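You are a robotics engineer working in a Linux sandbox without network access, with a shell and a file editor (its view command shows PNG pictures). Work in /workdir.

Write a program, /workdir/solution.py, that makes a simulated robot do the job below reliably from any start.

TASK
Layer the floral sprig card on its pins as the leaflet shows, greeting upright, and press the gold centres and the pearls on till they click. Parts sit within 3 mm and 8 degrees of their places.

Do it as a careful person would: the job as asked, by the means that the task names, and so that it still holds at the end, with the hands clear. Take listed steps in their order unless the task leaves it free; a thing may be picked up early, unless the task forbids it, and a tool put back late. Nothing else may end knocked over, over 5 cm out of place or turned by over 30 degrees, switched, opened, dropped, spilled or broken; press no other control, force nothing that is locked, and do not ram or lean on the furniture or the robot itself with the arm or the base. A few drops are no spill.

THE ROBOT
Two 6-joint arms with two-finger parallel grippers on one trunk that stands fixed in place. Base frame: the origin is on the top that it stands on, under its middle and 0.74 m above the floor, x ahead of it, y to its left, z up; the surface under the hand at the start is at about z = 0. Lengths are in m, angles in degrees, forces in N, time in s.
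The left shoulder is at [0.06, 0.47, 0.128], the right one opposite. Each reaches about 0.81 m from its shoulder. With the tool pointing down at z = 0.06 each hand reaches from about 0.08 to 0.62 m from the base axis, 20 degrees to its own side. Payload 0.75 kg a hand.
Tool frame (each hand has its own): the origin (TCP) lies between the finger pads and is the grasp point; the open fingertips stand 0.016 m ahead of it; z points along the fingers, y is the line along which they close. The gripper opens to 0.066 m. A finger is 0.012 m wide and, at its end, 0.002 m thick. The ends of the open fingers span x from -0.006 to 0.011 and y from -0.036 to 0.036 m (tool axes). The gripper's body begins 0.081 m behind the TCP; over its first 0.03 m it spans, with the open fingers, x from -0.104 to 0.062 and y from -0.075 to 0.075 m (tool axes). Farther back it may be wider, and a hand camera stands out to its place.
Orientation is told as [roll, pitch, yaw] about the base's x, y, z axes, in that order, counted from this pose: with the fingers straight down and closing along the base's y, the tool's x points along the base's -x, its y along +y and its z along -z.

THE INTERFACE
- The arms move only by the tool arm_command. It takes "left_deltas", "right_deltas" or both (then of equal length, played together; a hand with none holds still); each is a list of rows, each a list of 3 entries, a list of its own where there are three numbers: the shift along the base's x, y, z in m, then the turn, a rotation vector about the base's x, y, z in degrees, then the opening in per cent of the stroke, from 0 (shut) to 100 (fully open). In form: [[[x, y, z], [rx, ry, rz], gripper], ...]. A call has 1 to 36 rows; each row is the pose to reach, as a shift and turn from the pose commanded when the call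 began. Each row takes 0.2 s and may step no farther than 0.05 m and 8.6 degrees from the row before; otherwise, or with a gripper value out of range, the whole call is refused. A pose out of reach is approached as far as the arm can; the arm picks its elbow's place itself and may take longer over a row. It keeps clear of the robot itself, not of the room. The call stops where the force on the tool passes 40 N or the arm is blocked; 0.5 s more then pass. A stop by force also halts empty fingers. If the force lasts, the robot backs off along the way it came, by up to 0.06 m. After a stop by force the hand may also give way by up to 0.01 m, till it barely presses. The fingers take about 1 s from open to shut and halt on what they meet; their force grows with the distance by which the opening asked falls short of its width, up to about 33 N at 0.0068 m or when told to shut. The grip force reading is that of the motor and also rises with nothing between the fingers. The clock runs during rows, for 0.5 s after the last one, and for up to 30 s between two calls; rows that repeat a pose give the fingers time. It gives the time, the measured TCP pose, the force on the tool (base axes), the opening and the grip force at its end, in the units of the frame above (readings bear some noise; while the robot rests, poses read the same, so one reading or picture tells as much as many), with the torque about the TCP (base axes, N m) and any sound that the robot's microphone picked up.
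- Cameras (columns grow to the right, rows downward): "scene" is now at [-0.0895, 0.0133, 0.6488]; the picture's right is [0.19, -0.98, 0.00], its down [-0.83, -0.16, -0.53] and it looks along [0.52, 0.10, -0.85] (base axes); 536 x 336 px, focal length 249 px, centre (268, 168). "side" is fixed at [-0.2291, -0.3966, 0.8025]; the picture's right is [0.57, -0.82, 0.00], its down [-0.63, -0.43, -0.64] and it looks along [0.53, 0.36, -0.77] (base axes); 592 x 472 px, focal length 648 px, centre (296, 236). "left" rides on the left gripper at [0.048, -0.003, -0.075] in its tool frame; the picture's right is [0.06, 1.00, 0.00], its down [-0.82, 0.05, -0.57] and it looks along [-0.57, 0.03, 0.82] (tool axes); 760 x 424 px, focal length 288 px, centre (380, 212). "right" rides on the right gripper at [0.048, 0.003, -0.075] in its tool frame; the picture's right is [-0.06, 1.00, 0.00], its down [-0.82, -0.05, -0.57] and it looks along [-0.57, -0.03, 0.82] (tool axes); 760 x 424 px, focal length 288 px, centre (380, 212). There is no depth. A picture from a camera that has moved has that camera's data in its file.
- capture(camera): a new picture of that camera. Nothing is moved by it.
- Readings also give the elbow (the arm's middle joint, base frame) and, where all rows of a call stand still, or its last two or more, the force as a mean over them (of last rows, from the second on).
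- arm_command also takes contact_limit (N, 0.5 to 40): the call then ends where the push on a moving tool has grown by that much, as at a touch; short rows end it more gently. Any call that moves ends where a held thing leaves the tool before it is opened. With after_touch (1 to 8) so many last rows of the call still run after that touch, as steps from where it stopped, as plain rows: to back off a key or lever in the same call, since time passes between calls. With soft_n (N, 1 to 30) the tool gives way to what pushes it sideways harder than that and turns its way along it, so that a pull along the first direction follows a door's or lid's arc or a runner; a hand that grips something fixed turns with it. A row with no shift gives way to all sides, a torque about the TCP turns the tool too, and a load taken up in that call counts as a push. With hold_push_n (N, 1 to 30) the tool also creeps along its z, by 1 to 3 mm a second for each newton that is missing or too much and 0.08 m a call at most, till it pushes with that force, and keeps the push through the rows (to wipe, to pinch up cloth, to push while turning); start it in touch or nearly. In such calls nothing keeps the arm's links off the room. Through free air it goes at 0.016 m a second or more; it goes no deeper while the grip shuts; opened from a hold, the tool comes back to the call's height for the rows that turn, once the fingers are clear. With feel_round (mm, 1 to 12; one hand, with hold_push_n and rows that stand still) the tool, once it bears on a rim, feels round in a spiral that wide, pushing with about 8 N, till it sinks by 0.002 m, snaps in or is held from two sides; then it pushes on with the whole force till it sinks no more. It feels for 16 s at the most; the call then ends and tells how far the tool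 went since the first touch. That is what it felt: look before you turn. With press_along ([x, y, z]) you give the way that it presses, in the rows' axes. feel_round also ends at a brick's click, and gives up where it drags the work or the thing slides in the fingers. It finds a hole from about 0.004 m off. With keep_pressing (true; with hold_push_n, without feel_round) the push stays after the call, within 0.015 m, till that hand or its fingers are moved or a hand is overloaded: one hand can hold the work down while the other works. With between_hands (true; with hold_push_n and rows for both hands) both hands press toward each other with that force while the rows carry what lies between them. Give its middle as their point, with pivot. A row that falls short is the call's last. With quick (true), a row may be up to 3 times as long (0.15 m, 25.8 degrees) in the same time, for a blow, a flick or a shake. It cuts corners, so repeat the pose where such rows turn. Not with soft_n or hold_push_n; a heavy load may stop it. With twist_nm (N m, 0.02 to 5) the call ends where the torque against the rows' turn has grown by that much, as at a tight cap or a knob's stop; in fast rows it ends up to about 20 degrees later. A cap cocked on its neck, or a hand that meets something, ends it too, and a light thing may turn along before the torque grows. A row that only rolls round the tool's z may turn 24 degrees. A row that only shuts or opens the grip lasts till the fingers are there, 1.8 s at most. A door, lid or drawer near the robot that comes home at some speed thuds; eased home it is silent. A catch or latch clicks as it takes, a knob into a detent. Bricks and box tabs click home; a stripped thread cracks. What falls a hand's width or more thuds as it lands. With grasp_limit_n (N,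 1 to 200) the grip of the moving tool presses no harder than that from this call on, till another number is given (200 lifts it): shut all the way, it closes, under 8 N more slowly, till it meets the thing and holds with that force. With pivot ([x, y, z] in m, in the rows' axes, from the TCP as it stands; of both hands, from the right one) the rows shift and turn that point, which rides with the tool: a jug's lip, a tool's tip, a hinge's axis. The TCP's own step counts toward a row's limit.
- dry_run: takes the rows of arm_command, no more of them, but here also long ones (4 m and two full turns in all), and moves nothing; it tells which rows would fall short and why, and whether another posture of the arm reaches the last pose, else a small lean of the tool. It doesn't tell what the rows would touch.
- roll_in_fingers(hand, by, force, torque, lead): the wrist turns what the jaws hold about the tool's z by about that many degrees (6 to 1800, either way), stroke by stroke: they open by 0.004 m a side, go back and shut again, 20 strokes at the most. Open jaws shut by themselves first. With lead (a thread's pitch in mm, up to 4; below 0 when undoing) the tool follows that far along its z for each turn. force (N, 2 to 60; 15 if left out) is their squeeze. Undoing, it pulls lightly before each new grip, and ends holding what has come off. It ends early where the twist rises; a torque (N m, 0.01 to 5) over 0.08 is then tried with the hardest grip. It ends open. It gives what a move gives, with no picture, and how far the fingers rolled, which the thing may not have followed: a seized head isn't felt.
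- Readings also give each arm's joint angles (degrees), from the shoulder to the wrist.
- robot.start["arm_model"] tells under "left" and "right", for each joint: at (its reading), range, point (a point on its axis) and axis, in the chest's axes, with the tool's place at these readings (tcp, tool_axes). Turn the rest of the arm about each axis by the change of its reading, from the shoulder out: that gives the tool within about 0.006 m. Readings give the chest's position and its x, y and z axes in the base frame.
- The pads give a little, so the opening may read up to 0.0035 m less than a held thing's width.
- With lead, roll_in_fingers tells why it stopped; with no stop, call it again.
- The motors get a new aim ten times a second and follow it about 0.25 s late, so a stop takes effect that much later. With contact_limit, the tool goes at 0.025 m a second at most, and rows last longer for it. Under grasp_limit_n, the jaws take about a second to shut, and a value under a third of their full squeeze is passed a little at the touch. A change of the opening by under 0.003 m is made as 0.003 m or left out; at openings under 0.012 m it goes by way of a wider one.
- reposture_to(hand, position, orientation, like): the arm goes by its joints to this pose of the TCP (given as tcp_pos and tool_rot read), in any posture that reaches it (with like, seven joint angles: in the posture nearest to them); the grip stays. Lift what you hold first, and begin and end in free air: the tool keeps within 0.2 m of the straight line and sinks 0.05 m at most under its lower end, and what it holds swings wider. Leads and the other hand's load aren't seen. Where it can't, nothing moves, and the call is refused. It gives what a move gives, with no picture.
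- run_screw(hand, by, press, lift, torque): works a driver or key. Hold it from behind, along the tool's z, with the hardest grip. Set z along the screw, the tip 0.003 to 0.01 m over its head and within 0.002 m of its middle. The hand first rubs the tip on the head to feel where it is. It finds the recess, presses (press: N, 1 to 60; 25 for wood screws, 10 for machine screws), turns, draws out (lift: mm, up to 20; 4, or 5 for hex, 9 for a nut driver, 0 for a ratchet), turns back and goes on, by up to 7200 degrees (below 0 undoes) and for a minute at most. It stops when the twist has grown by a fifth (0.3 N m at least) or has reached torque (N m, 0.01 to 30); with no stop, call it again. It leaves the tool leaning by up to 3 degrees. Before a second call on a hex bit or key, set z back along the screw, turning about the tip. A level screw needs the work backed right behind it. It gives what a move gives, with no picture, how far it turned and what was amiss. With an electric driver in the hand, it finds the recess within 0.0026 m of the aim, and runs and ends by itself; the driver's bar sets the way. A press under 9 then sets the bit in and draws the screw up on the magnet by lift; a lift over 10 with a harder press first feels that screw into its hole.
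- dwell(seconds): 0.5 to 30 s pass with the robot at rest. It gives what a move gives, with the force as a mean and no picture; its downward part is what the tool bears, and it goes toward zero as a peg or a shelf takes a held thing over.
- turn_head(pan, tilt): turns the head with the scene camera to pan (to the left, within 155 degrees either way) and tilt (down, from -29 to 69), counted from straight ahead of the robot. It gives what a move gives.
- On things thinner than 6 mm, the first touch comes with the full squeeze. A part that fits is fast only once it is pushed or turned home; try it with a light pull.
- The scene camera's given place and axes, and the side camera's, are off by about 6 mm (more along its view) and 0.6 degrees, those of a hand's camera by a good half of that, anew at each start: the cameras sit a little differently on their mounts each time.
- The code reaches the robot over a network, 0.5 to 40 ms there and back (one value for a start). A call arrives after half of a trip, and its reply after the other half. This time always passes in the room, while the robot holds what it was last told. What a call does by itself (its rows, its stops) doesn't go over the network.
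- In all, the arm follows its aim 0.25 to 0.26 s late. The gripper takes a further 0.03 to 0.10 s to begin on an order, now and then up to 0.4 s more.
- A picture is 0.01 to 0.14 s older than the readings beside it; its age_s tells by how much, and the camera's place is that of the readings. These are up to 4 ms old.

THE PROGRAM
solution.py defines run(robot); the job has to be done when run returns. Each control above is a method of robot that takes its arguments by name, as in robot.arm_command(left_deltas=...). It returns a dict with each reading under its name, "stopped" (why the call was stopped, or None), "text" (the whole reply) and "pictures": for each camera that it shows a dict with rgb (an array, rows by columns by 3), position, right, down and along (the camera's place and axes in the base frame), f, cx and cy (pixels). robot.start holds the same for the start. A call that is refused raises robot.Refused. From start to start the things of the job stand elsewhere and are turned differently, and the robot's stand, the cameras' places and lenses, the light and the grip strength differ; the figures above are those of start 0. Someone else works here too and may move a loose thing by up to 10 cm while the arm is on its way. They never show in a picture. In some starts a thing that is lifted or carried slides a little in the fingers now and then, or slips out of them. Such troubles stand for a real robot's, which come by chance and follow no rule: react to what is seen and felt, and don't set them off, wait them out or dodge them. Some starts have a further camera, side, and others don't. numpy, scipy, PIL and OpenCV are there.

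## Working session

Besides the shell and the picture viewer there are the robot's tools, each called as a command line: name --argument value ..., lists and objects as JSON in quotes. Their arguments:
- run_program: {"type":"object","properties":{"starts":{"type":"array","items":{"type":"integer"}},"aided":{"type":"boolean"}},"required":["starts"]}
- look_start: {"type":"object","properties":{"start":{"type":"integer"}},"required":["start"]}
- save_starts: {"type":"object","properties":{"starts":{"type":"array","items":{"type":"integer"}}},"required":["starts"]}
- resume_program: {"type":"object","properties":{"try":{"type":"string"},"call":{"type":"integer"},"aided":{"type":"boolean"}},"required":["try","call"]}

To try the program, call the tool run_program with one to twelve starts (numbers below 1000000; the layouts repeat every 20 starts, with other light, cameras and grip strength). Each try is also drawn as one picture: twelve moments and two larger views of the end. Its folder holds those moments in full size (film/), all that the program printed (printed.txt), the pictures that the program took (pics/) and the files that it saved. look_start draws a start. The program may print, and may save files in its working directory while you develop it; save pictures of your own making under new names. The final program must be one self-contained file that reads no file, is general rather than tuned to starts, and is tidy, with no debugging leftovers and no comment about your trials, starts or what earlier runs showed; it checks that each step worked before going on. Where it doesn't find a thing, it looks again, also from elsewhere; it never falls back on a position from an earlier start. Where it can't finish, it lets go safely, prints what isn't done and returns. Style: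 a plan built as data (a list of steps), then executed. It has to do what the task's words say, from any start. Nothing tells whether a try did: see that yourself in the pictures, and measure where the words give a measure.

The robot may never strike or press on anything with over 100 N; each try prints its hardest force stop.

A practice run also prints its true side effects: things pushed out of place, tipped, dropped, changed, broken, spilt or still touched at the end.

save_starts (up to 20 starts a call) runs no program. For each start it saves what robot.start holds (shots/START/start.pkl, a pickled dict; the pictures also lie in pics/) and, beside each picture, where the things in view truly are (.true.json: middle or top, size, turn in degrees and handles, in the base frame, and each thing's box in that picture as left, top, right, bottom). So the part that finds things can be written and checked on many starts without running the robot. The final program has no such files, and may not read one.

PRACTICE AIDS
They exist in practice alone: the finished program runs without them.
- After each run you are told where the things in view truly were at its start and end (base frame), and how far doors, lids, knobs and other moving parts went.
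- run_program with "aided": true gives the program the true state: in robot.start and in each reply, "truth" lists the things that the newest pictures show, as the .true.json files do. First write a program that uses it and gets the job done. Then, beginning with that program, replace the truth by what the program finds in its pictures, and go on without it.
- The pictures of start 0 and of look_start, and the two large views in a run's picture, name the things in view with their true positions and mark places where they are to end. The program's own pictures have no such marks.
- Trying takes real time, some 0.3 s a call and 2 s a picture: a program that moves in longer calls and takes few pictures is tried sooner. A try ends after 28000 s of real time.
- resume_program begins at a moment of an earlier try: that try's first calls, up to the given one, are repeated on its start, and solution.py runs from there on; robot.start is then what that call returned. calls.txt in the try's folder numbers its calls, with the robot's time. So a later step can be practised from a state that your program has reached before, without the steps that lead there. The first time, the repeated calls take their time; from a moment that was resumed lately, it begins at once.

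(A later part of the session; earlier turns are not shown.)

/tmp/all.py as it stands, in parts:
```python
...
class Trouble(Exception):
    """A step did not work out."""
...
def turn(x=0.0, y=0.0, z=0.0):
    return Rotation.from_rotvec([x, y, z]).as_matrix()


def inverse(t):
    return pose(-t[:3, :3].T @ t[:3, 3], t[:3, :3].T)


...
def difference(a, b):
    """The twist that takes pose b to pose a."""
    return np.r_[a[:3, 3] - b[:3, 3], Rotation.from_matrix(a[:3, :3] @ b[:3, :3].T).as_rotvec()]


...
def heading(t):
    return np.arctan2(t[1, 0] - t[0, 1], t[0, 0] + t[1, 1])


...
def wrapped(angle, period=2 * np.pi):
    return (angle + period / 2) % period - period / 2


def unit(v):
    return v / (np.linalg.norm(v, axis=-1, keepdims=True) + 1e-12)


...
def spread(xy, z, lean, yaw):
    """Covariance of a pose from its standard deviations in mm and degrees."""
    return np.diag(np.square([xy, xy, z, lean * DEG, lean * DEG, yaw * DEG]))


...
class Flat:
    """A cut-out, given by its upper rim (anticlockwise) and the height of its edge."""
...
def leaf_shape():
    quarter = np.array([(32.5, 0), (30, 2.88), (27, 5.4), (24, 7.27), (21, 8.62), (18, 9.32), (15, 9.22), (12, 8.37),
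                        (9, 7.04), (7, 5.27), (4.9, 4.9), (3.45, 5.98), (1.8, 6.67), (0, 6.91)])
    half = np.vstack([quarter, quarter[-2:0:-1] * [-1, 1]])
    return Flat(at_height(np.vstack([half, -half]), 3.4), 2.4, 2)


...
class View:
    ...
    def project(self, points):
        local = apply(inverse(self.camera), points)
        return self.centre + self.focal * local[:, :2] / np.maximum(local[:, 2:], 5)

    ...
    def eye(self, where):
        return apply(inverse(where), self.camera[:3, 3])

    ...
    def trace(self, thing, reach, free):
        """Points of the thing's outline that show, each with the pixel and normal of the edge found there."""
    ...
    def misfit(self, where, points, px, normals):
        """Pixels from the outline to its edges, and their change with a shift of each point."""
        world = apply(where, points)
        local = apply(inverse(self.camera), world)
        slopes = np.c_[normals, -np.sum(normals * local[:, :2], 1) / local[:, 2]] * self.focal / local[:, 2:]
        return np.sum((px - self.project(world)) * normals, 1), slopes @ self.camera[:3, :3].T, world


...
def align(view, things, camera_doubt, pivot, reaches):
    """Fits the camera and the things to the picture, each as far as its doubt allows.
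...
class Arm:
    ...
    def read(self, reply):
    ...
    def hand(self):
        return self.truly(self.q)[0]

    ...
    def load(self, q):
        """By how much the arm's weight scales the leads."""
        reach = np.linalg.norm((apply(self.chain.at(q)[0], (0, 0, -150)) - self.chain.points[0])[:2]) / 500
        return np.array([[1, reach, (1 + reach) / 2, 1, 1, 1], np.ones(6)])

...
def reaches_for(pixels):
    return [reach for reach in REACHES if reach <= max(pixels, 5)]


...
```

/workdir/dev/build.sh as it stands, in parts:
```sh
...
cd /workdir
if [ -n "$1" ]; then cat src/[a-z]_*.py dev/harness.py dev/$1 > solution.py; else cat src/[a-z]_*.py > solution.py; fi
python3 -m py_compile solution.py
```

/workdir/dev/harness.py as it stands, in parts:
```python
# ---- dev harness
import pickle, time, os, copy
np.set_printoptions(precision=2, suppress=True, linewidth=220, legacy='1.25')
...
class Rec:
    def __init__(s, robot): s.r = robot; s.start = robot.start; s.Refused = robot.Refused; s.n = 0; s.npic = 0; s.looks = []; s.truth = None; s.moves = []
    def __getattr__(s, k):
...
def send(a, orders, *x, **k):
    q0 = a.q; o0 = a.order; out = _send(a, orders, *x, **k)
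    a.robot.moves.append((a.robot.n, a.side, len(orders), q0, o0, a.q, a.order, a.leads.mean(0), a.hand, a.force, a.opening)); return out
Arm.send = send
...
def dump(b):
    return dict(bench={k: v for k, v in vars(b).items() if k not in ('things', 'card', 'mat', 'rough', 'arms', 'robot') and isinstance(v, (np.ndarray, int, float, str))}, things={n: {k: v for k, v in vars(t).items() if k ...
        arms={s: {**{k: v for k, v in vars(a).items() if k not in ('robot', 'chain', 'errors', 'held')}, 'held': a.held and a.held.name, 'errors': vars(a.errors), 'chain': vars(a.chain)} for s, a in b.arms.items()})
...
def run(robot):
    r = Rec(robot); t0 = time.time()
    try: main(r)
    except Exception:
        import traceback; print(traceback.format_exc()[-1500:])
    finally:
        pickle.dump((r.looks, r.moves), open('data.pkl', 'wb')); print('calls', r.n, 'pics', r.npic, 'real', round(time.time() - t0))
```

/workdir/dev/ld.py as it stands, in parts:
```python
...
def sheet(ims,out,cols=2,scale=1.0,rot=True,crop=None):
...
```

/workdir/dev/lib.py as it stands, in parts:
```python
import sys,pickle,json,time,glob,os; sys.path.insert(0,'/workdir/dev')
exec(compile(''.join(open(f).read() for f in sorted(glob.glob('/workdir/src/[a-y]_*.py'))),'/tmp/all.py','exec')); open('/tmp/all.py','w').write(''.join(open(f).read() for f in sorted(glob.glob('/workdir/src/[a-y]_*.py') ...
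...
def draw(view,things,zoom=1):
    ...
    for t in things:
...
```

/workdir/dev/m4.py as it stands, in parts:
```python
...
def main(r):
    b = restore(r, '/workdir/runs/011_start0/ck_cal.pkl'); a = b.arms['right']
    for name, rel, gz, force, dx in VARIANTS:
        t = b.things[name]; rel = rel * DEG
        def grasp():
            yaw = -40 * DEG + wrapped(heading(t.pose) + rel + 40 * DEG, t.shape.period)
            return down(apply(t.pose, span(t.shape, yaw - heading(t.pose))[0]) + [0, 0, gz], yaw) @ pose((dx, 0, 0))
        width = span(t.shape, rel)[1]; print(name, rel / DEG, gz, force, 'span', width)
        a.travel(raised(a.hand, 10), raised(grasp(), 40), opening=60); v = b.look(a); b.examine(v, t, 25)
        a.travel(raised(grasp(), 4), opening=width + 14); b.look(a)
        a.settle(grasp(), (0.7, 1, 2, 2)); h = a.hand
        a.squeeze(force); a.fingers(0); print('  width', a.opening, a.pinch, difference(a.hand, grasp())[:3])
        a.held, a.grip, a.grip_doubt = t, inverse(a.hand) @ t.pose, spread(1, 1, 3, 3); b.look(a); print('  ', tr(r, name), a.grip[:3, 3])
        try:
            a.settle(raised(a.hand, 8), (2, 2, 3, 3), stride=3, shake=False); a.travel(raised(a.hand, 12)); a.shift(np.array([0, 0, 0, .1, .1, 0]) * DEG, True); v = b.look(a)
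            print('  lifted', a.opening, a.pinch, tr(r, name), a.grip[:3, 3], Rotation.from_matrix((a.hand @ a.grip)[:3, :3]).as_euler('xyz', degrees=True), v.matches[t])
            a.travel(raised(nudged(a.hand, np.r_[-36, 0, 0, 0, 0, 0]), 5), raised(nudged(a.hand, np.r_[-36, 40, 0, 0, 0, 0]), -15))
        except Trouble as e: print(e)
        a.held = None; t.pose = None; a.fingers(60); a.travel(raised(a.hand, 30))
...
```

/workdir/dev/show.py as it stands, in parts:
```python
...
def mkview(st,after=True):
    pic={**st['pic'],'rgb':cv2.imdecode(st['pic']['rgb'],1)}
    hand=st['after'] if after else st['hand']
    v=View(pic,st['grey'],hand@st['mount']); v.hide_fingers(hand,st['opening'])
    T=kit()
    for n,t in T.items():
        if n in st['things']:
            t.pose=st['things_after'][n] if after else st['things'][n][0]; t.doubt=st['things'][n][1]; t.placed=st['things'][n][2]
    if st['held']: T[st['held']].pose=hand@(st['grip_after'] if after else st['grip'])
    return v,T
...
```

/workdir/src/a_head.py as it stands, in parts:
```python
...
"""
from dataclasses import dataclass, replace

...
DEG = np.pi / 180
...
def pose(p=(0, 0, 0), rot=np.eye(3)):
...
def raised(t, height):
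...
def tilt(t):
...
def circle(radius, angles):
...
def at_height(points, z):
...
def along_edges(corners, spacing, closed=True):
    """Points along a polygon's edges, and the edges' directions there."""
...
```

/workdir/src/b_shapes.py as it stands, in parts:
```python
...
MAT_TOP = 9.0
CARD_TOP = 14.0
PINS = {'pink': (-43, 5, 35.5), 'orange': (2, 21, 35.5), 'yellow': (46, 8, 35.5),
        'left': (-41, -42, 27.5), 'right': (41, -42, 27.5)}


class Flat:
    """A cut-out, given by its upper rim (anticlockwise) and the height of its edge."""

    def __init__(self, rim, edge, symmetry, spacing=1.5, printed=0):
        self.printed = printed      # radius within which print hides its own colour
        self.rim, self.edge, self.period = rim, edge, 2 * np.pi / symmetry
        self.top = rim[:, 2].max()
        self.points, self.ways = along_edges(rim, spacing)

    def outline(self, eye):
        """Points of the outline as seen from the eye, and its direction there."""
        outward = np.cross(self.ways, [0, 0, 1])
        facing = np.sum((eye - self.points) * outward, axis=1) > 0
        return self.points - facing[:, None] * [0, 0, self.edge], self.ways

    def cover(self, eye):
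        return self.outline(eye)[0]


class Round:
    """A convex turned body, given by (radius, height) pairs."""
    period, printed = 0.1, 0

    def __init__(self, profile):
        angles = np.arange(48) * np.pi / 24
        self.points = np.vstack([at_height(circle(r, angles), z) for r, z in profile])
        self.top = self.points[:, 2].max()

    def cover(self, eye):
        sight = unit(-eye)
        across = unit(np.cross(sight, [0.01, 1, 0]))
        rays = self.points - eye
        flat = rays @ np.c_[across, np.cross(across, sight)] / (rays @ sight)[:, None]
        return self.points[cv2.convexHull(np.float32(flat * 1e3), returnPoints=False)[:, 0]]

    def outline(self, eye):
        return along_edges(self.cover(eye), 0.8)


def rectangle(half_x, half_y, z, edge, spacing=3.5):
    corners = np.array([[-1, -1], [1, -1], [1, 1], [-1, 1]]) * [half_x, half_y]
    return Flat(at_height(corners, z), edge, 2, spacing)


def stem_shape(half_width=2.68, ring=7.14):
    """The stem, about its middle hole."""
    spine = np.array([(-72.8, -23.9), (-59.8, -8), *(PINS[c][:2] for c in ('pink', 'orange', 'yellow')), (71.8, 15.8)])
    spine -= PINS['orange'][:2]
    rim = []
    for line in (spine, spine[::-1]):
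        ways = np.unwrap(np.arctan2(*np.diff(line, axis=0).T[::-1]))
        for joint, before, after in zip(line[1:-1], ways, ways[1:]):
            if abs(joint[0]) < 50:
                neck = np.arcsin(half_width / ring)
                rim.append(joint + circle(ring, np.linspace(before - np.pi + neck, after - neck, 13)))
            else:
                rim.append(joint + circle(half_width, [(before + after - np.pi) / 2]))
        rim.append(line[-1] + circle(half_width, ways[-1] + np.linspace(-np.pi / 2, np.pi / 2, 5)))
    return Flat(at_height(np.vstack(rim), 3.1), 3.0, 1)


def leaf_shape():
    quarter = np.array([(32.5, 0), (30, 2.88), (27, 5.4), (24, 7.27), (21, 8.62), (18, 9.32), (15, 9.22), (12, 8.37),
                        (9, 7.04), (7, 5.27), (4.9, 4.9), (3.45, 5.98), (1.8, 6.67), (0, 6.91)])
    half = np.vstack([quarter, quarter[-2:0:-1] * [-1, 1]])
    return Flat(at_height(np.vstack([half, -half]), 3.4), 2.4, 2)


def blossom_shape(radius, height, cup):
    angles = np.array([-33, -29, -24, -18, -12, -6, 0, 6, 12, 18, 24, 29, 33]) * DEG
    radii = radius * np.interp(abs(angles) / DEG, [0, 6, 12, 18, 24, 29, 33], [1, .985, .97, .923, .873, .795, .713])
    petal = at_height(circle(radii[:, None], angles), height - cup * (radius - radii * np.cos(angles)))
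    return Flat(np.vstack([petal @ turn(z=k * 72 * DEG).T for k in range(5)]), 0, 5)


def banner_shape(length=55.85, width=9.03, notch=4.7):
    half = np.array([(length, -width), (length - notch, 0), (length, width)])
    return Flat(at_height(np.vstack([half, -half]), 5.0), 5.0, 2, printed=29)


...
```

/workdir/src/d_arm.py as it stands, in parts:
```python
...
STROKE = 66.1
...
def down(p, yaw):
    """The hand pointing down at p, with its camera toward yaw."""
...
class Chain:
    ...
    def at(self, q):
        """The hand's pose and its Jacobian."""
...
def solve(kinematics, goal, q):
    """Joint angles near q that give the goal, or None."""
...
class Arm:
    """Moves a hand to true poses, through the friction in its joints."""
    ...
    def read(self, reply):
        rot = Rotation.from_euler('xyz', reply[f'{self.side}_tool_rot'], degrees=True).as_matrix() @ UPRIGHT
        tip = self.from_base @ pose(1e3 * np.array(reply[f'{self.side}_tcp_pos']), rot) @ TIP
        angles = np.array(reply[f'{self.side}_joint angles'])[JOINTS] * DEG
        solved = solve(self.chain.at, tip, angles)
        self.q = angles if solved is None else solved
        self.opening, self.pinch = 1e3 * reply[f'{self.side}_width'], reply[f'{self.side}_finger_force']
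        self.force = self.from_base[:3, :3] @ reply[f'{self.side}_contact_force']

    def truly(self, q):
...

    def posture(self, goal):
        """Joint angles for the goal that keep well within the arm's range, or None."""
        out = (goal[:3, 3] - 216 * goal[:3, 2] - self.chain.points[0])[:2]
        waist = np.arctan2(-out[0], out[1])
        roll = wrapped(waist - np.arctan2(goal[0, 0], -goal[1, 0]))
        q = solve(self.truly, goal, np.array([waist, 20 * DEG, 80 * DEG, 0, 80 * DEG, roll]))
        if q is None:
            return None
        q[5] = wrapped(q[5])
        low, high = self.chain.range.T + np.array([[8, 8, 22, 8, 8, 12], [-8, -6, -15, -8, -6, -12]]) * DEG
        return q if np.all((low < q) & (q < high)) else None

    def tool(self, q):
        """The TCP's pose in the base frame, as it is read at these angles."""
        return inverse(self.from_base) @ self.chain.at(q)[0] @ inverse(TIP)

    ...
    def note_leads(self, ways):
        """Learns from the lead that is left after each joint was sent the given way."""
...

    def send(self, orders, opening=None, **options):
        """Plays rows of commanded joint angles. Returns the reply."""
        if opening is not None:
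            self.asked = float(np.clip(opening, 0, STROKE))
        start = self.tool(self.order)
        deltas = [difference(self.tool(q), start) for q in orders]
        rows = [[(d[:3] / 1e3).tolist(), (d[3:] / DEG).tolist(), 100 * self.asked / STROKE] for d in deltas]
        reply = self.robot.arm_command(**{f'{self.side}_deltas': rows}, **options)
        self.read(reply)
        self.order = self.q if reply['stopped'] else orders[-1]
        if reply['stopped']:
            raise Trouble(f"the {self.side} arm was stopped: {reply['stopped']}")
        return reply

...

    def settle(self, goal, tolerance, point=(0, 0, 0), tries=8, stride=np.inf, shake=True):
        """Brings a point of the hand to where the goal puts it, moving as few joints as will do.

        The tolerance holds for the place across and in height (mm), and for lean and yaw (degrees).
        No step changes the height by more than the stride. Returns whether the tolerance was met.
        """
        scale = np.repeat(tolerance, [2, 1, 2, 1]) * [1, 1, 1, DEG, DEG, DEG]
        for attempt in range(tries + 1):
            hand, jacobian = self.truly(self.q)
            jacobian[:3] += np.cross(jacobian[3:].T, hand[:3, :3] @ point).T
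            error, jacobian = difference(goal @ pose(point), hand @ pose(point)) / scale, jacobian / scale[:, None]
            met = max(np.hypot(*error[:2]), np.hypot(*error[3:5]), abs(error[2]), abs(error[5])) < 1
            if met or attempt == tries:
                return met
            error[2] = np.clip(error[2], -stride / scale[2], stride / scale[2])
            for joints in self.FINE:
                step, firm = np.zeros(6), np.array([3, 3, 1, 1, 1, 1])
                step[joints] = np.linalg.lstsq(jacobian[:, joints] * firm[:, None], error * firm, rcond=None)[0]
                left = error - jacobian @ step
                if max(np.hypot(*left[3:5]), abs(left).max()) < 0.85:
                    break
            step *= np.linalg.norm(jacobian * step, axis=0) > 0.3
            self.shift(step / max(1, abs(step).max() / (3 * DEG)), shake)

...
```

View /workdir/v/s.png

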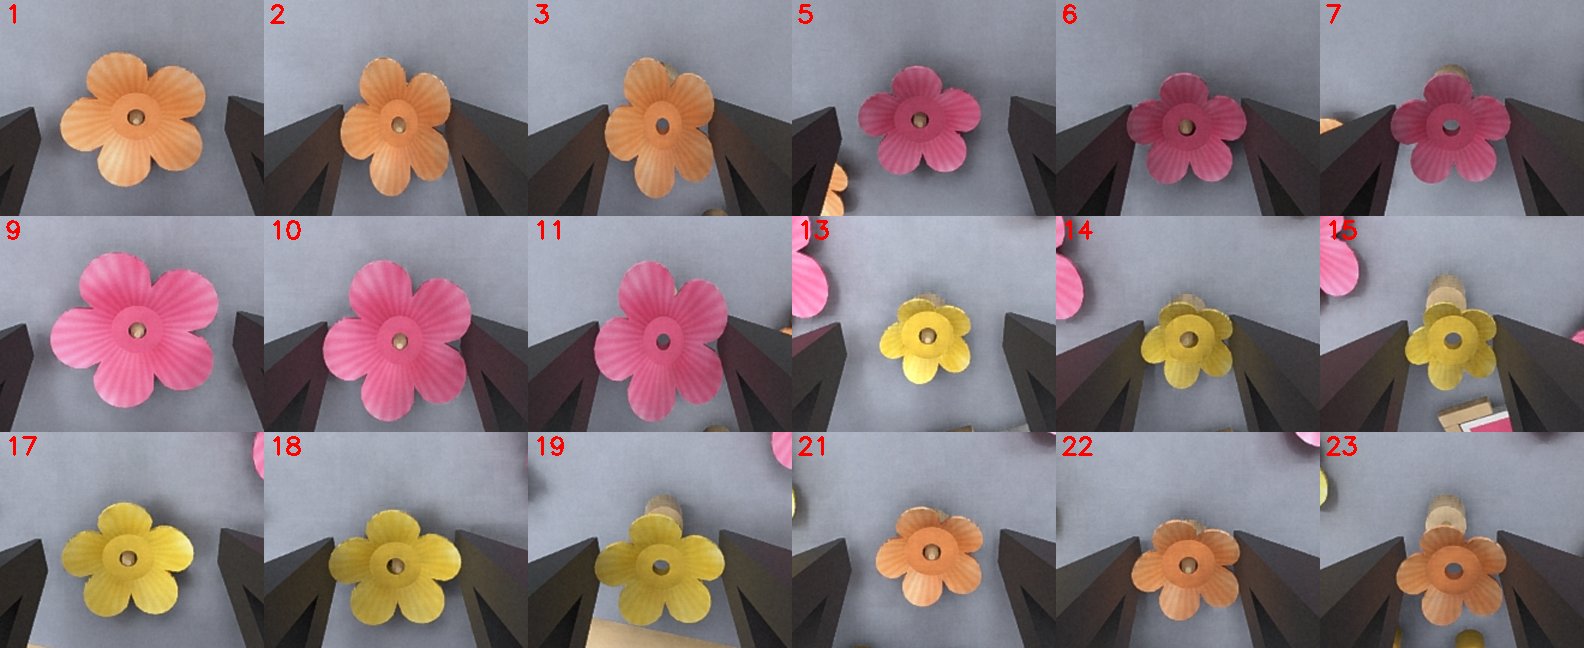

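```bash
cd /workdir && cat > dev/sq.py <<'E'
__name__='x'; exec(open('/workdir/dev/show.py').read())
looks,moves=load(sys.argv[1])
def span(shape, yaw, at=(0, 0)):
    p = (shape.points[:, :2] - at) @ turn(z=yaw)[:2, :2]; y = p[abs(p[:, 0]) < 6.5, 1]
    return y.max() - y.min(), np.ptp(p[:,1])
for k in [int(x) for x in sys.argv[2:]]:
    st=looks[k]; v,T=mkview(st); t=T[st['held']]; hand=st['after']; P0=looks[k-1]['things_after'][t.name]
    axis=(P0[:3,:3].T@hand[:3,1]); axis[2]=0; axis=unit(axis); sp=span(t.shape,np.arctan2(axis[1],axis[0])-np.pi/2); res=[]
    for s in np.arange(.66,1.03,.01):
        sh=Flat(t.shape.rim+(s-1)*np.outer(t.shape.rim@axis,axis),0,5)
        tr=replace(t,shape=sh,pose=P0.copy(),doubt=spread(1.5,0.01,0.01,2))
        m=align(v,[tr],spread(0,0,0,0),np.zeros(3),reaches_for(10))[2][tr]
        e=v.misfit(tr.pose,*v.trace(tr,3,v.free)[:3])[0]
        res.append((np.sum(1/(1+(e/.5)**2)),s,m,(inverse(hand)@tr.pose)[:3,3],(inverse(hand)@P0)[:3,3]))
    b=max(res,key=lambda r:r[0]); print(k,t.name,'span',np.round(sp,1),'opening',round(st['opening'],1),'s',round(b[1],2),'s*span',(b[1]*np.array(sp)).round(1),b[2],b[3],b[4])
E
python3 dev/sq.py 014_start0 2 6 10 14 18 22; python3 dev/sq.py 012_start0 2
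```

```text
2 large orange span [37.9 37.9] opening 27.3 s 0.72 s*span [27.3 27.3] Match(shown=57, hits=52) [ 0.18  1.02 -0.18] [ 0.08  1.26 -0.18]
6 small pink span [32.3 32.3] opening 29.4 s 0.93 s*span [30.1 30.1] Match(shown=53, hits=45) [-0.88  0.13  0.14] [-0.24 -0.28  0.15]
10 large pink span [43.5 43.8] opening 36.0 s 0.83 s*span [36.1 36.4] Match(shown=75, hits=62) [ 0.02  1.38 -0.26] [-0.16  1.31 -0.26]
14 small yellow span [23.9 23.9] opening 23.1 s 0.98 s*span [23.4 23.4] Match(shown=51, hits=40) [-0.33  0.63  1.29] [ 0.27 -0.04  1.29]
18 large yellow span [34.2 34.2] opening 32.5 s 0.97 s*span [33.2 33.2] Match(shown=54, hits=48) [-2.82  0.11  0.1 ] [-2.65  0.97  0.09]
22 small orange span [27.3 27.3] opening 25.2 s 0.99 s*span [27. 27.] Match(shown=49, hits=36) [-1.03  0.42 -2.93] [-0.9   0.33 -2.93]
2 large orange span [37.8 37.9] opening 34.7 s 0.92 s*span [34.8 34.9] Match(shown=58, hits=53) [-0.22  1.31  4.51] [0.02 0.76 4.52]
```

```bash
cd /workdir && python3 - <<'E'
s=open('src/b_shapes.py').read()
old=s[s.index('class Flat:'):s.index('class Round:')]
new='''class Flat:
    """A cut-out, given by its upper rim (anticlockwise), the height of its edge, and its holes."""

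    def __init__(self, rim, edge, symmetry, holes=((0, 0),), thickness=4, spacing=1.5, printed=0):
        self.printed = printed      # radius within which print hides its own colour
        self.edge, self.period, self.top = edge, 2 * np.pi / symmetry, rim[:, 2].max()
        self.holes, self.thickness = at_height(np.reshape(holes, (-1, 2)), 0), thickness
        self.points, self.ways = along_edges(rim, spacing)
        self.bore = np.zeros((2, 0, 3))

    def gripped(self, axis, scale):
        """The shape squeezed along an axis, with its holes open to view."""
        shape, squeeze = copy(self), np.eye(3) + (scale - 1) * np.outer(axis, axis)
        shape.points, shape.ways = self.points @ squeeze, unit(self.ways @ squeeze)
        ring = at_height(circle(HOLE, -np.arange(24) * np.pi / 12), 0)
        shape.bore = np.array([(self.holes[:, None] + ring @ squeeze).reshape(-1, 3),
                               np.tile(unit(np.cross(ring, [0, 0, 1]) @ squeeze), (len(self.holes), 1))])
        return shape

    def span(self, middle, yaw):
        """The middle and the width of what the fingers close on, set about that middle with that yaw."""
        across = (self.points - middle) @ turn(z=yaw)
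        low, high = np.percentile(across[abs(across[:, 0]) < 6.5, 1], (0, 100))
        return middle + turn(z=yaw)[:, 1] * (low + high) / 2, high - low

    def cover(self, eye):
        facing = np.sum((eye - self.points) * np.cross(self.ways, [0, 0, 1]), axis=1) > 0
        return self.points - facing[:, None] * [0, 0, self.edge]

    def outline(self, eye):
        """Points of the outline as seen from the eye, and its direction there."""
        points, ways = self.bore
        slant = np.sum((eye - points) * np.cross(ways, [0, 0, 1]), axis=1) / eye[2]
        sight = self.thickness * np.linalg.norm((eye - points)[:, :2], axis=1) / eye[2]
        clear = 2 * HOLE * abs(slant) * self.thickness > sight ** 2
        points = points + (slant < 0)[:, None] * [0, 0, self.thickness]
        return np.vstack([self.cover(eye), points[clear]]), np.vstack([self.ways, ways[clear]])


'''
s=s.replace(old,new)
s=s.replace("CARD_TOP = 14.0\n","CARD_TOP = 14.0\nHOLE = 2.47     # radius\n")
s=s.replace("return Flat(at_height(corners, z), edge, 2, spacing)","return Flat(at_height(corners, z), edge, 2, [p[:2] for p in PINS.values()], edge, spacing)")
s=s.replace("return Flat(at_height(np.vstack(rim), 3.1), 3.0, 1)","return Flat(at_height(np.vstack(rim), 3.1), 3.0, 1, spine[2:5], 3.1)")
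s=s.replace("np.vstack([half, -half]), 3.4), 2.4, 2)","np.vstack([half, -half]), 3.4), 2.4, 2, thickness=3)")
s=s.replace("5.0), 5.0, 2, printed=29)","5.0), 5.0, 2, [(-41, 0), (41, 0)], 5.0, printed=29)")
open('src/b_shapes.py','w').write(s)
s=open('src/a_head.py').read()
s=s.replace("from dataclasses","from copy import copy\nfrom dataclasses")
open('src/a_head.py','w').write(s)
s=open('dev/harness.py').read()
s=s.replace("import pickle, time, os, copy","import pickle, time, os")
open('dev/harness.py','w').write(s)
E
cat > dev/sq.py <<'E'
__name__='x'; exec(open('/workdir/dev/show.py').read())
ims=[]
for run,ks in (('014_start0',(3,7,11,15,19,23)),('011_start0',(5,6))):
  looks,moves=load(run)
  for k in ks:
    st=looks[k]; v,T=mkview(st); t=T[st['held']]; hand=st['after']; j=k-2 if run[2]=='4' else 4; P0=looks[j]['things_after'][t.name]; H0=looks[k-1]['after'] if run[2]=='4' else raised(looks[4]['after'],-4.5)
    g0=inverse(H0)@P0; axis=g0[1,:3].copy(); axis[2]=0; axis=unit(axis); sp=t.shape.span(np.zeros(3),np.arctan2(axis[1],axis[0])-np.pi/2)[1]; res=[]
    for th in (2,2.5,3,3.5,4,4.5,5):
      for s in (st['opening']+np.array([0,.5,1,1.5]))/sp if run[2]=='4' else [1]:
        sh=t.shape.gripped(axis,s); sh.thickness=th
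        tr=replace(t,shape=sh,pose=hand@g0,doubt=spread(1.5,0.7,4,4))
        m=align(v,[tr],spread(0,0,0,0),np.zeros(3),reaches_for(10))[2][tr]
        e=v.misfit(tr.pose,*v.trace(tr,3,v.free)[:3])[0]
        res.append((np.sum(1/(1+(e/.5)**2))/m.shown,s,m,th,tr))
    b=max(res,key=lambda r:r[0]); tr=b[4]; print(k,t.name,'s*span-open',round(b[1]*sp-st['opening'],2),b[2],'th',b[3],[round(max(r[0] for r in res if r[3]==th),2) for th in (2,2.5,3,3.5,4,4.5,5)],(inverse(hand)@tr.pose)[:3,3],g0[:3,3],'tilt',round(tilt(tr.pose)/DEG,1))
    c=v.project(tr.pose[:3,3][None])[0]*6; x,y=c.astype(int); v.free[:]=1; ims.append(draw(v,[tr],6)[y-190:y+190,x-190:x+190])
sheet(ims,'s',4,rot=False)
E
python3 dev/sq.py
```

```text
3 large orange s*span-open 0.5 Match(shown=84, hits=76) th 4 [0.68, 0.69, 0.7, 0.74, 0.76, 0.75, 0.72] [-0.77  0.86  0.36] [ 0.08  1.26 -0.18] tilt 3.6
7 small pink s*span-open 1.0 Match(shown=71, hits=65) th 3.5 [0.64, 0.66, 0.7, 0.74, 0.7, 0.66, 0.64] [-1.66  0.09  1.14] [-0.24 -0.28  0.15] tilt 1.5
11 large pink s*span-open 1.0 Match(shown=118, hits=109) th 4.5 [0.65, 0.65, 0.66, 0.68, 0.69, 0.69, 0.68] [-0.78  0.73  0.75] [-0.16  1.31 -0.26] tilt 4.0
15 small yellow s*span-open 0.5 Match(shown=69, hits=65) th 3.5 [0.64, 0.67, 0.72, 0.77, 0.72, 0.69, 0.68] [-1.09  0.38  1.22] [ 0.27 -0.04  1.29] tilt 5.3
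19 large yellow s*span-open 0.5 Match(shown=71, hits=59) th 4 [0.58, 0.59, 0.61, 0.67, 0.68, 0.61, 0.6] [-3.45  0.67  0.58] [-2.65  0.97  0.09] tilt 3.0
23 small orange s*span-open 1.5 Match(shown=70, hits=62) th 3.5 [0.6, 0.62, 0.64, 0.72, 0.66, 0.62, 0.61] [-2.59  0.77 -3.68] [-0.9   0.33 -2.93] tilt 2.9
5 leaves 1 s*span-open -0.42 Match(shown=100, hits=88) th 3 [0.68, 0.72, 0.74, 0.69, 0.67, 0.67, 0.67] [-1.01  0.01 -2.21] [ 0.19  0.22 -1.87] tilt 2.3
6 leaves 1 s*span-open -0.42 Match(shown=100, hits=92) th 2.5 [0.68, 0.75, 0.72, 0.68, 0.67, 0.68, 0.68] [-1.    0.05 -2.38] [ 0.19  0.22 -1.87] tilt 1.5
```

View /workdir/v/s.png

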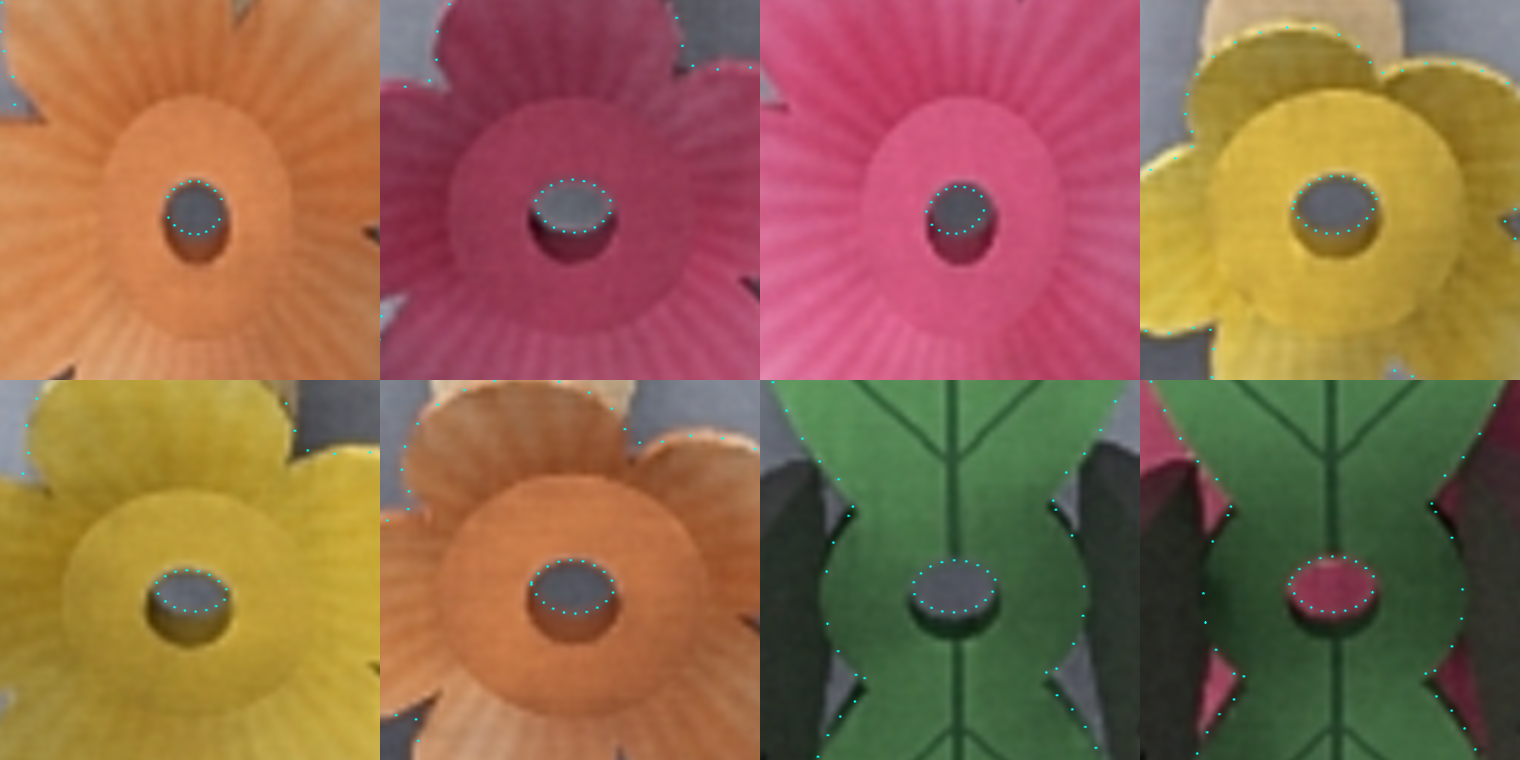

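```bash
cd /workdir && cat > dev/lf.py <<'E'
__name__='x'; exec(open('/workdir/dev/show.py').read())
looks,moves=load('011_start0')
base=leaf_shape()
for k,z in ((3,21),(4,21),(10,14.3)):
    st=looks[k]; v,T=mkview(st); t=T['leaves 1']; res=[]
    for sx in np.arange(.99,1.045,.005):
      for sy in np.arange(.99,1.06,.01):
        sh=copy(base); sh.points=base.points*[sx,sy,2.5/3.4]; sh.edge=2.5
        P=t.pose.copy(); P[2,3]=z; P[:3,:3]=turn(z=heading(P))
        tr=replace(t,shape=sh,pose=P,doubt=spread(1.5,0,0,4))
        m=align(v,[tr],spread(0,0,0,0),np.zeros(3),reaches_for(7))[2][tr]
        e=v.misfit(tr.pose,*v.trace(tr,3,v.free)[:3])[0]
        res.append((np.sum(1/(1+(e/.5)**2))/m.shown,sx,sy,m,tr.pose[:3,3]))
    print(k,max(res,key=lambda r:r[0]))
E
python3 dev/lf.py; python3 - <<'E'
import pickle
s=pickle.load(open('/workdir/shots/0/start.pkl','rb')); print(s['arm_model']['right']['range'], s['arm_model']['right']['at'])
E
```

```text
3 (0.8430239886060668, 1.0150000000000001, 1.03, Match(shown=96, hits=94), array([295.44, -41.15,  21.  ]))
4 (0.7924288639976433, 1.01, 1.02, Match(shown=96, hits=92), array([295.24, -41.22,  21.  ]))
10 (0.8439244046021876, 1.01, 1.03, Match(shown=96, hits=93), array([-42.73,   5.2 ,  14.3 ]))
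[[-175.0, 175.0], [-104.0, 70.0], [0.0, 0.0], [2.0, 178.0], [-175.0, 175.0], [-105.0, 126.0], [-175.0, 175.0]] [26.47, -2.6, 0.0, 85.64, 0.03, 97.83, 26.3]
```

```bash
cd /workdir && python3 - <<'E'
s=open('src/b_shapes.py').read()
old=s[s.index('def leaf_shape'):s.index('def blossom_shape')]
new='''def leaf_shape():
    quarter = np.array([(32.9, 0), (30.4, 2.95), (27.3, 5.53), (24.3, 7.45), (21.3, 8.84), (18.2, 9.55), (15.2, 9.45),
                        (12.1, 8.58), (9.1, 7.22), (7.1, 5.4), (4.96, 5), (3.5, 6.1), (1.8, 6.8), (0, 7.05)])
    half = np.vstack([quarter, quarter[-2:0:-1] * [-1, 1]])
    return Flat(at_height(np.vstack([half, -half]), 2.5), 2.5, 2, thickness=2.5)


'''
s=s.replace(old,new).replace("thickness=4, spacing","thickness=3.7, spacing")
s=s.replace('''    def cover(self, eye):
        sight = unit(-eye)''','''    def gripped(self, axis, scale):
        return self

    def span(self, middle, yaw):
        return middle, 2 * self.points[:, 0].max()

    def cover(self, eye):
        sight = unit(-eye)''')
s=s.replace("    period, printed = 0.1, 0\n","    period, printed, holes = 0.1, 0, np.zeros((1, 3))\n")
open('src/b_shapes.py','w').write(s)

s=open('src/d_arm.py').read()
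old=s[s.index('    def posture(self, goal):'):s.index('    def tool(self, q):')]
new='''    def posture(self, goal):
        """Joint angles for the goal that keep well within the arm's range, or None."""
        out = (goal[:3, 3] - 216 * goal[:3, 2] - self.chain.points[0])[:2]
        waist = np.arctan2(-out[0], out[1])
        roll = wrapped(waist - np.arctan2(goal[0, 0], -goal[1, 0]))
        q = solve(self.truly, goal, np.array([waist, 20 * DEG, 80 * DEG, 0, 80 * DEG, roll]))
        if q is None:
            return None
        q[5] = wrapped(q[5])
        low, high = self.chain.range.T + np.array([[8, 8, 22, 8, 8, 12], [-8, -6, -15, -8, -6, -12]]) * DEG
        return q if np.all((low < q) & (q < high)) else None

'''
s=s.replace(old,new)
old=s[s.index('    def send(self, orders'):s.index('    def settle(self')]
new='''    def send(self, orders, openings=None, **options):
        """Plays rows of commanded joint angles, with one opening or with one for each row. Returns the reply."""
        openings = np.broadcast_to(self.asked if openings is None else np.clip(openings, 0, STROKE), len(orders))
        start = self.tool(self.order)
        deltas = [difference(self.tool(q), start) for q in orders]
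        rows = [[(d[:3] / 1e3).tolist(), (d[3:] / DEG).tolist(), 100 * float(w) / STROKE] for d, w in zip(deltas, openings)]
        reply = self.robot.arm_command(**{f'{self.side}_deltas': rows}, **options)
        self.read(reply)
        self.order, self.asked = self.q if reply['stopped'] else orders[-1], openings[-1]
        if reply['stopped']:
            raise Trouble(f"the {self.side} arm was stopped: {reply['stopped']}")
        return reply

    def follow(self, poses, openings=None):
        """Goes through poses that lie close together, one in each row."""
        q, lead, orders = self.q, self.order - self.q, []
        for goal in poses:
            before, q = q, solve(self.truly, goal, q)
            if q is None or np.any((q < self.chain.range[:, 0]) | (q > self.chain.range[:, 1])):
                raise Trouble(f'the {self.side} arm cannot reach {goal[:3, 3].round()}')
            low, high = self.leads * self.load(q)
            lead = np.clip(lead + 10 * (q - before), low, high)
            orders.append(q + lead)
        openings = np.broadcast_to(self.asked if openings is None else openings, len(orders))
        orders, openings = orders + orders[-1:], np.r_[openings, openings[-1]]
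        for k in range(0, len(orders), 36):
            self.send(orders[k:k + 36], openings[k:k + 36])
        self.note_leads(1.0 * (lead >= high) - (lead <= low))

    def travel(self, *goals, opening=None, speed=36):
        """Goes through the goals along straight lines, to within a few millimetres."""
        poses = [self.hand]
        for goal in goals:
            start = poses[-1]
            first, last = self.posture(start), self.posture(goal)
            yaw = wrapped(np.arctan2(goal[1, 0], goal[0, 0]) - np.arctan2(start[1, 0], start[0, 0]))
            swing = 0
            if first is not None and last is not None and max(abs(first[3]), abs(last[3])) < 1:
                yaw, swing = yaw + 2 * np.pi * round(((last - first) @ [1, 0, 0, 0, 0, -1] - yaw) / (2 * np.pi)), abs(last - first).max()
            way = difference(goal, pose(start[:3, 3], turn(z=yaw) @ start[:3, :3]))
            turning = max(abs(yaw) + np.linalg.norm(way[3:]), swing)
            count = int(1.25 * max(np.linalg.norm(way[:3]) / speed, turning / (6.5 * DEG))) + 2
            pace = np.minimum(np.minimum(np.arange(count) + 1.5, np.arange(count)[::-1] + 0.5), max(1, count / 6))
            for share in np.cumsum(pace) / pace.sum():
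                rot = turn(z=(share - 1) * yaw) @ turn(*share * way[3:]) @ turn(z=yaw) @ start[:3, :3]
                poses.append(pose(start[:3, 3] + share * way[:3], rot))
        self.follow(poses[1:], opening)

'''
s=s.replace(old,new)
s=s.replace("        self.force = self.from_base[:3, :3] @ reply[f'{self.side}_contact_force']\n","        self.force = self.from_base[:3, :3] @ reply[f'{self.side}_contact_force']\n")
open('src/d_arm.py','w').write(s)
s=open('dev/harness.py').read()
s=s.replace("a.hand, a.force, a.opening)); return out","a.hand, a.force, a.opening)); a.robot.wr.append((a.side, a.order - a.q, a.chain.at(a.q)[1], a.chain.at(a.q)[0], a.force, a.from_base[:3, :3] @ out[a.side + '_wrist_torque'])); return out")
s=s.replace("s.moves = []","s.moves = []; s.wr = []").replace("pickle.dump((r.looks, r.moves), open('data.pkl', 'wb'));","pickle.dump((r.looks, r.moves), open('data.pkl', 'wb')); pickle.dump(r.wr, open('wr.pkl', 'wb'));")
open('dev/harness.py','w').write(s)
E
cat > dev/fake.py <<'E'
exec(open('/workdir/dev/lib.py').read())
class Fake:
    Refused=KeyError
    def __init__(s,k): s.start=pickle.load(open(f'/workdir/shots/{k}/start.pkl','rb'))
def from_base(k):
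    T=json.load(open(glob.glob(f'/workdir/shots/{k}/pics/*scene.true.json')[0]))['things']; p=[t for t in T if t['name']=='inked panel'][0]['centre']
    return pose((1e3*p[1]-230,-(1e3*p[0]+10),0),turn(z=90*DEG))
E
cat > dev/t_pan.py <<'E'
exec(open('/workdir/dev/fake.py').read())
def side(u,z,th,v=0): return pose((u,v,z),turn(y=(90-th)*DEG)@down((0,0,0),-90*DEG)[:3,:3])
for k in (0,2,5,8,10):
    a=Arm(Fake(k),'right',from_base(k)); print(k,a.chain.points[0])
    q=a.posture(down((0,0,120),-90*DEG)); 
    for seg in (((-150,100,50),(-170,26,50)),((-170,26,50),(-170,80,25)),((-170,80,25),(-170,110,22)),((-170,110,22),(62,105,21)),((62,105,21),(62,68,21)),((62,68,21),(60,30,50)),((60,30,50),(90,100,70)),((90,100,70),(90,100,90))):
        big=0
        for s in np.linspace(0,1,11):
            q2=solve(a.truly,side(*(np.array(seg[0])*(1-s)+np.array(seg[1])*s)),q); big=max(big,abs(q2-q).max()*(s>0)); q=q2
        p=a.posture(side(*seg[1])); print('  ',seg[1],(q/DEG).round(),round(big/DEG,1),None if p is None else (p/DEG).round())
E
python3 dev/t_pan.py
```

```text
0 [ 459.98 -148.01   80.2 ]
   (-170, 26, 50) [73. 41. 74. 23. 29. 56.] 1.0 [73. 41. 74. 23. 29. 56.]
   (-170, 80, 25) [ 71.  34.  92. 117.  20. -37.] 12.8 [ 71.  34.  92. 117.  20. -37.]
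   (-170, 110, 22) [ 71.  31.  92. 118.  21. -37.] 0.3 [ 71.  31.  92. 118.  21. -37.]
   (62, 105, 21) [ 52.   2. 142. 124.  44. -59.] 6.2 [ 52.   2. 142. 124.  44. -59.]
   (62, 68, 21) [ 52.  10. 143. 131.  49. -69.] 1.1 [ 52.  10. 143. 131.  49. -69.]
   (60, 30, 50) [ 60.   8. 130.  72.  20.  -5.] 11.5 [ 60.   8. 130.  72.  20.  -5.]
   (90, 100, 70) [ 63.   0. 115.  12.  48.  56.] 12.5 [ 63.   0. 115.  12.  48.  56.]
   (90, 100, 90) [68. 11. 98.  0. 71. 68.] 2.4 [68. 11. 98.  0. 71. 68.]
2 [ 510.  -197.8   80.1]
   (-170, 26, 50) [70. 56. 44. 19. 43. 60.] 1.1 [70. 56. 44. 19. 43. 60.]
   (-170, 80, 25) [67. 45. 71. 86. 20. -6.] 10.1 [67. 45. 71. 86. 20. -6.]
   (-170, 110, 22) [67. 42. 71. 90. 21. -9.] 0.4 [67. 42. 71. 90. 21. -9.]
   (62, 105, 21) [ 51.  12. 127. 118.  42. -52.] 10.0 [ 51.  12. 127. 118.  42. -52.]
   (62, 68, 21) [ 51.  18. 128. 124.  46. -60.] 0.9 [ 51.  18. 128. 124.  46. -60.]
   (60, 30, 50) [ 57.  18. 114.  59.  24.   7.] 9.9 [ 57.  18. 114.  59.  24.   7.]
   (90, 100, 70) [60. 12. 99. 13. 52. 54.] 8.9 [60. 12. 99. 13. 52. 54.]
   (90, 100, 90) [64. 23. 79.  0. 78. 64.] 2.6 [64. 23. 79.  0. 78. 64.]
5 [ 459.98 -247.91   79.9 ]
   (-170, 26, 50) [63. 49. 58. 28. 39. 47.] 1.0 [63. 49. 58. 28. 39. 47.]
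   (-170, 80, 25) [ 60.  40.  79.  92.  27. -16.] 7.8 [ 60.  40.  79.  92.  27. -16.]
   (-170, 110, 22) [ 60.  38.  79.  94.  28. -17.] 0.3 [ 60.  38.  79.  94.  28. -17.]
   (62, 105, 21) [ 38.  12. 127. 105.  50. -47.] 6.5 [ 38.  12. 127. 105.  50. -47.]
   (62, 68, 21) [ 38.  18. 128. 111.  52. -56.] 0.9 [ 38.  18. 128. 111.  52. -56.]
   (60, 30, 50) [ 46.  16. 116.  61.  31.  -3.] 7.4 [ 46.  16. 116.  61.  31.  -3.]
   (90, 100, 70) [ 50.  10. 102.  16.  54.  42.] 7.2 [ 50.  10. 102.  16.  54.  42.]
   (90, 100, 90) [56. 20. 85.  0. 76. 56.] 2.3 [56. 20. 85.  0. 76. 56.]
8 [460.  -98.1  80.1]
   (-170, 26, 50) [78. 39. 78. 18. 25. 65.] 1.0 [78. 39. 78. 18. 25. 65.]
   (-170, 80, 25) [ 77.  31.  96. 134.  17. -51.] 18.9 [ 77.  31.  96. 134.  17. -51.]
   (-170, 110, 22) [ 77.  29.  96. 135.  17. -51.] 0.3 [ 77.  29.  96. 135.  17. -51.]
   (62, 105, 21) [ 63.  -2. 147. 138.  40. -66.] 6.1 [ 63.  -2. 147. 138.  40. -66.]
   (62, 68, 21) [ 63.   7. 148. 145.  48. -75.] 1.0 [ 63.   7. 148. 145.  48. -75.]
   (60, 30, 50) [ 69.   5. 134.  78.  14.  -5.] 16.3 [ 69.   5. 134.  78.  14.  -5.]
   (90, 100, 70) [ 71.  -3. 119.   9.  46.  66.] 18.5 [ 71.  -3. 119.   9.  46.  66.]
   (90, 100, 90) [ 75.   8. 102.   0.  70.  75.] 2.5 [ 75.   8. 102.   0.  70.  75.]
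10 [ 460.1 -198.    80. ]
   (-170, 26, 50) [68. 44. 67. 26. 33. 50.] 1.0 [68. 44. 67. 26. 33. 50.]
   (-170, 80, 25) [ 65.  37.  86. 103.  23. -25.] 9.6 [ 65.  37.  86. 103.  23. -25.]
   (-170, 110, 22) [ 65.  34.  87. 105.  24. -26.] 0.3 [ 65.  34.  87. 105.  24. -26.]
   (62, 105, 21) [ 44.   7. 135. 114.  47. -53.] 6.3 [ 44.   7. 135. 114.  47. -53.]
   (62, 68, 21) [ 44.  14. 136. 120.  50. -62.] 1.0 [ 44.  14. 136. 120.  50. -62.]
   (60, 30, 50) [ 52.  12. 124.  66.  25.  -5.] 9.0 [ 52.  12. 124.  66.  25.  -5.]
   (90, 100, 70) [ 56.   5. 109.  14.  51.  48.] 9.2 [ 56.   5. 109.  14.  51.  48.]
   (90, 100, 90) [61. 15. 92.  0. 73. 61.] 2.3 [61. 15. 92.  0. 73. 61.]
```

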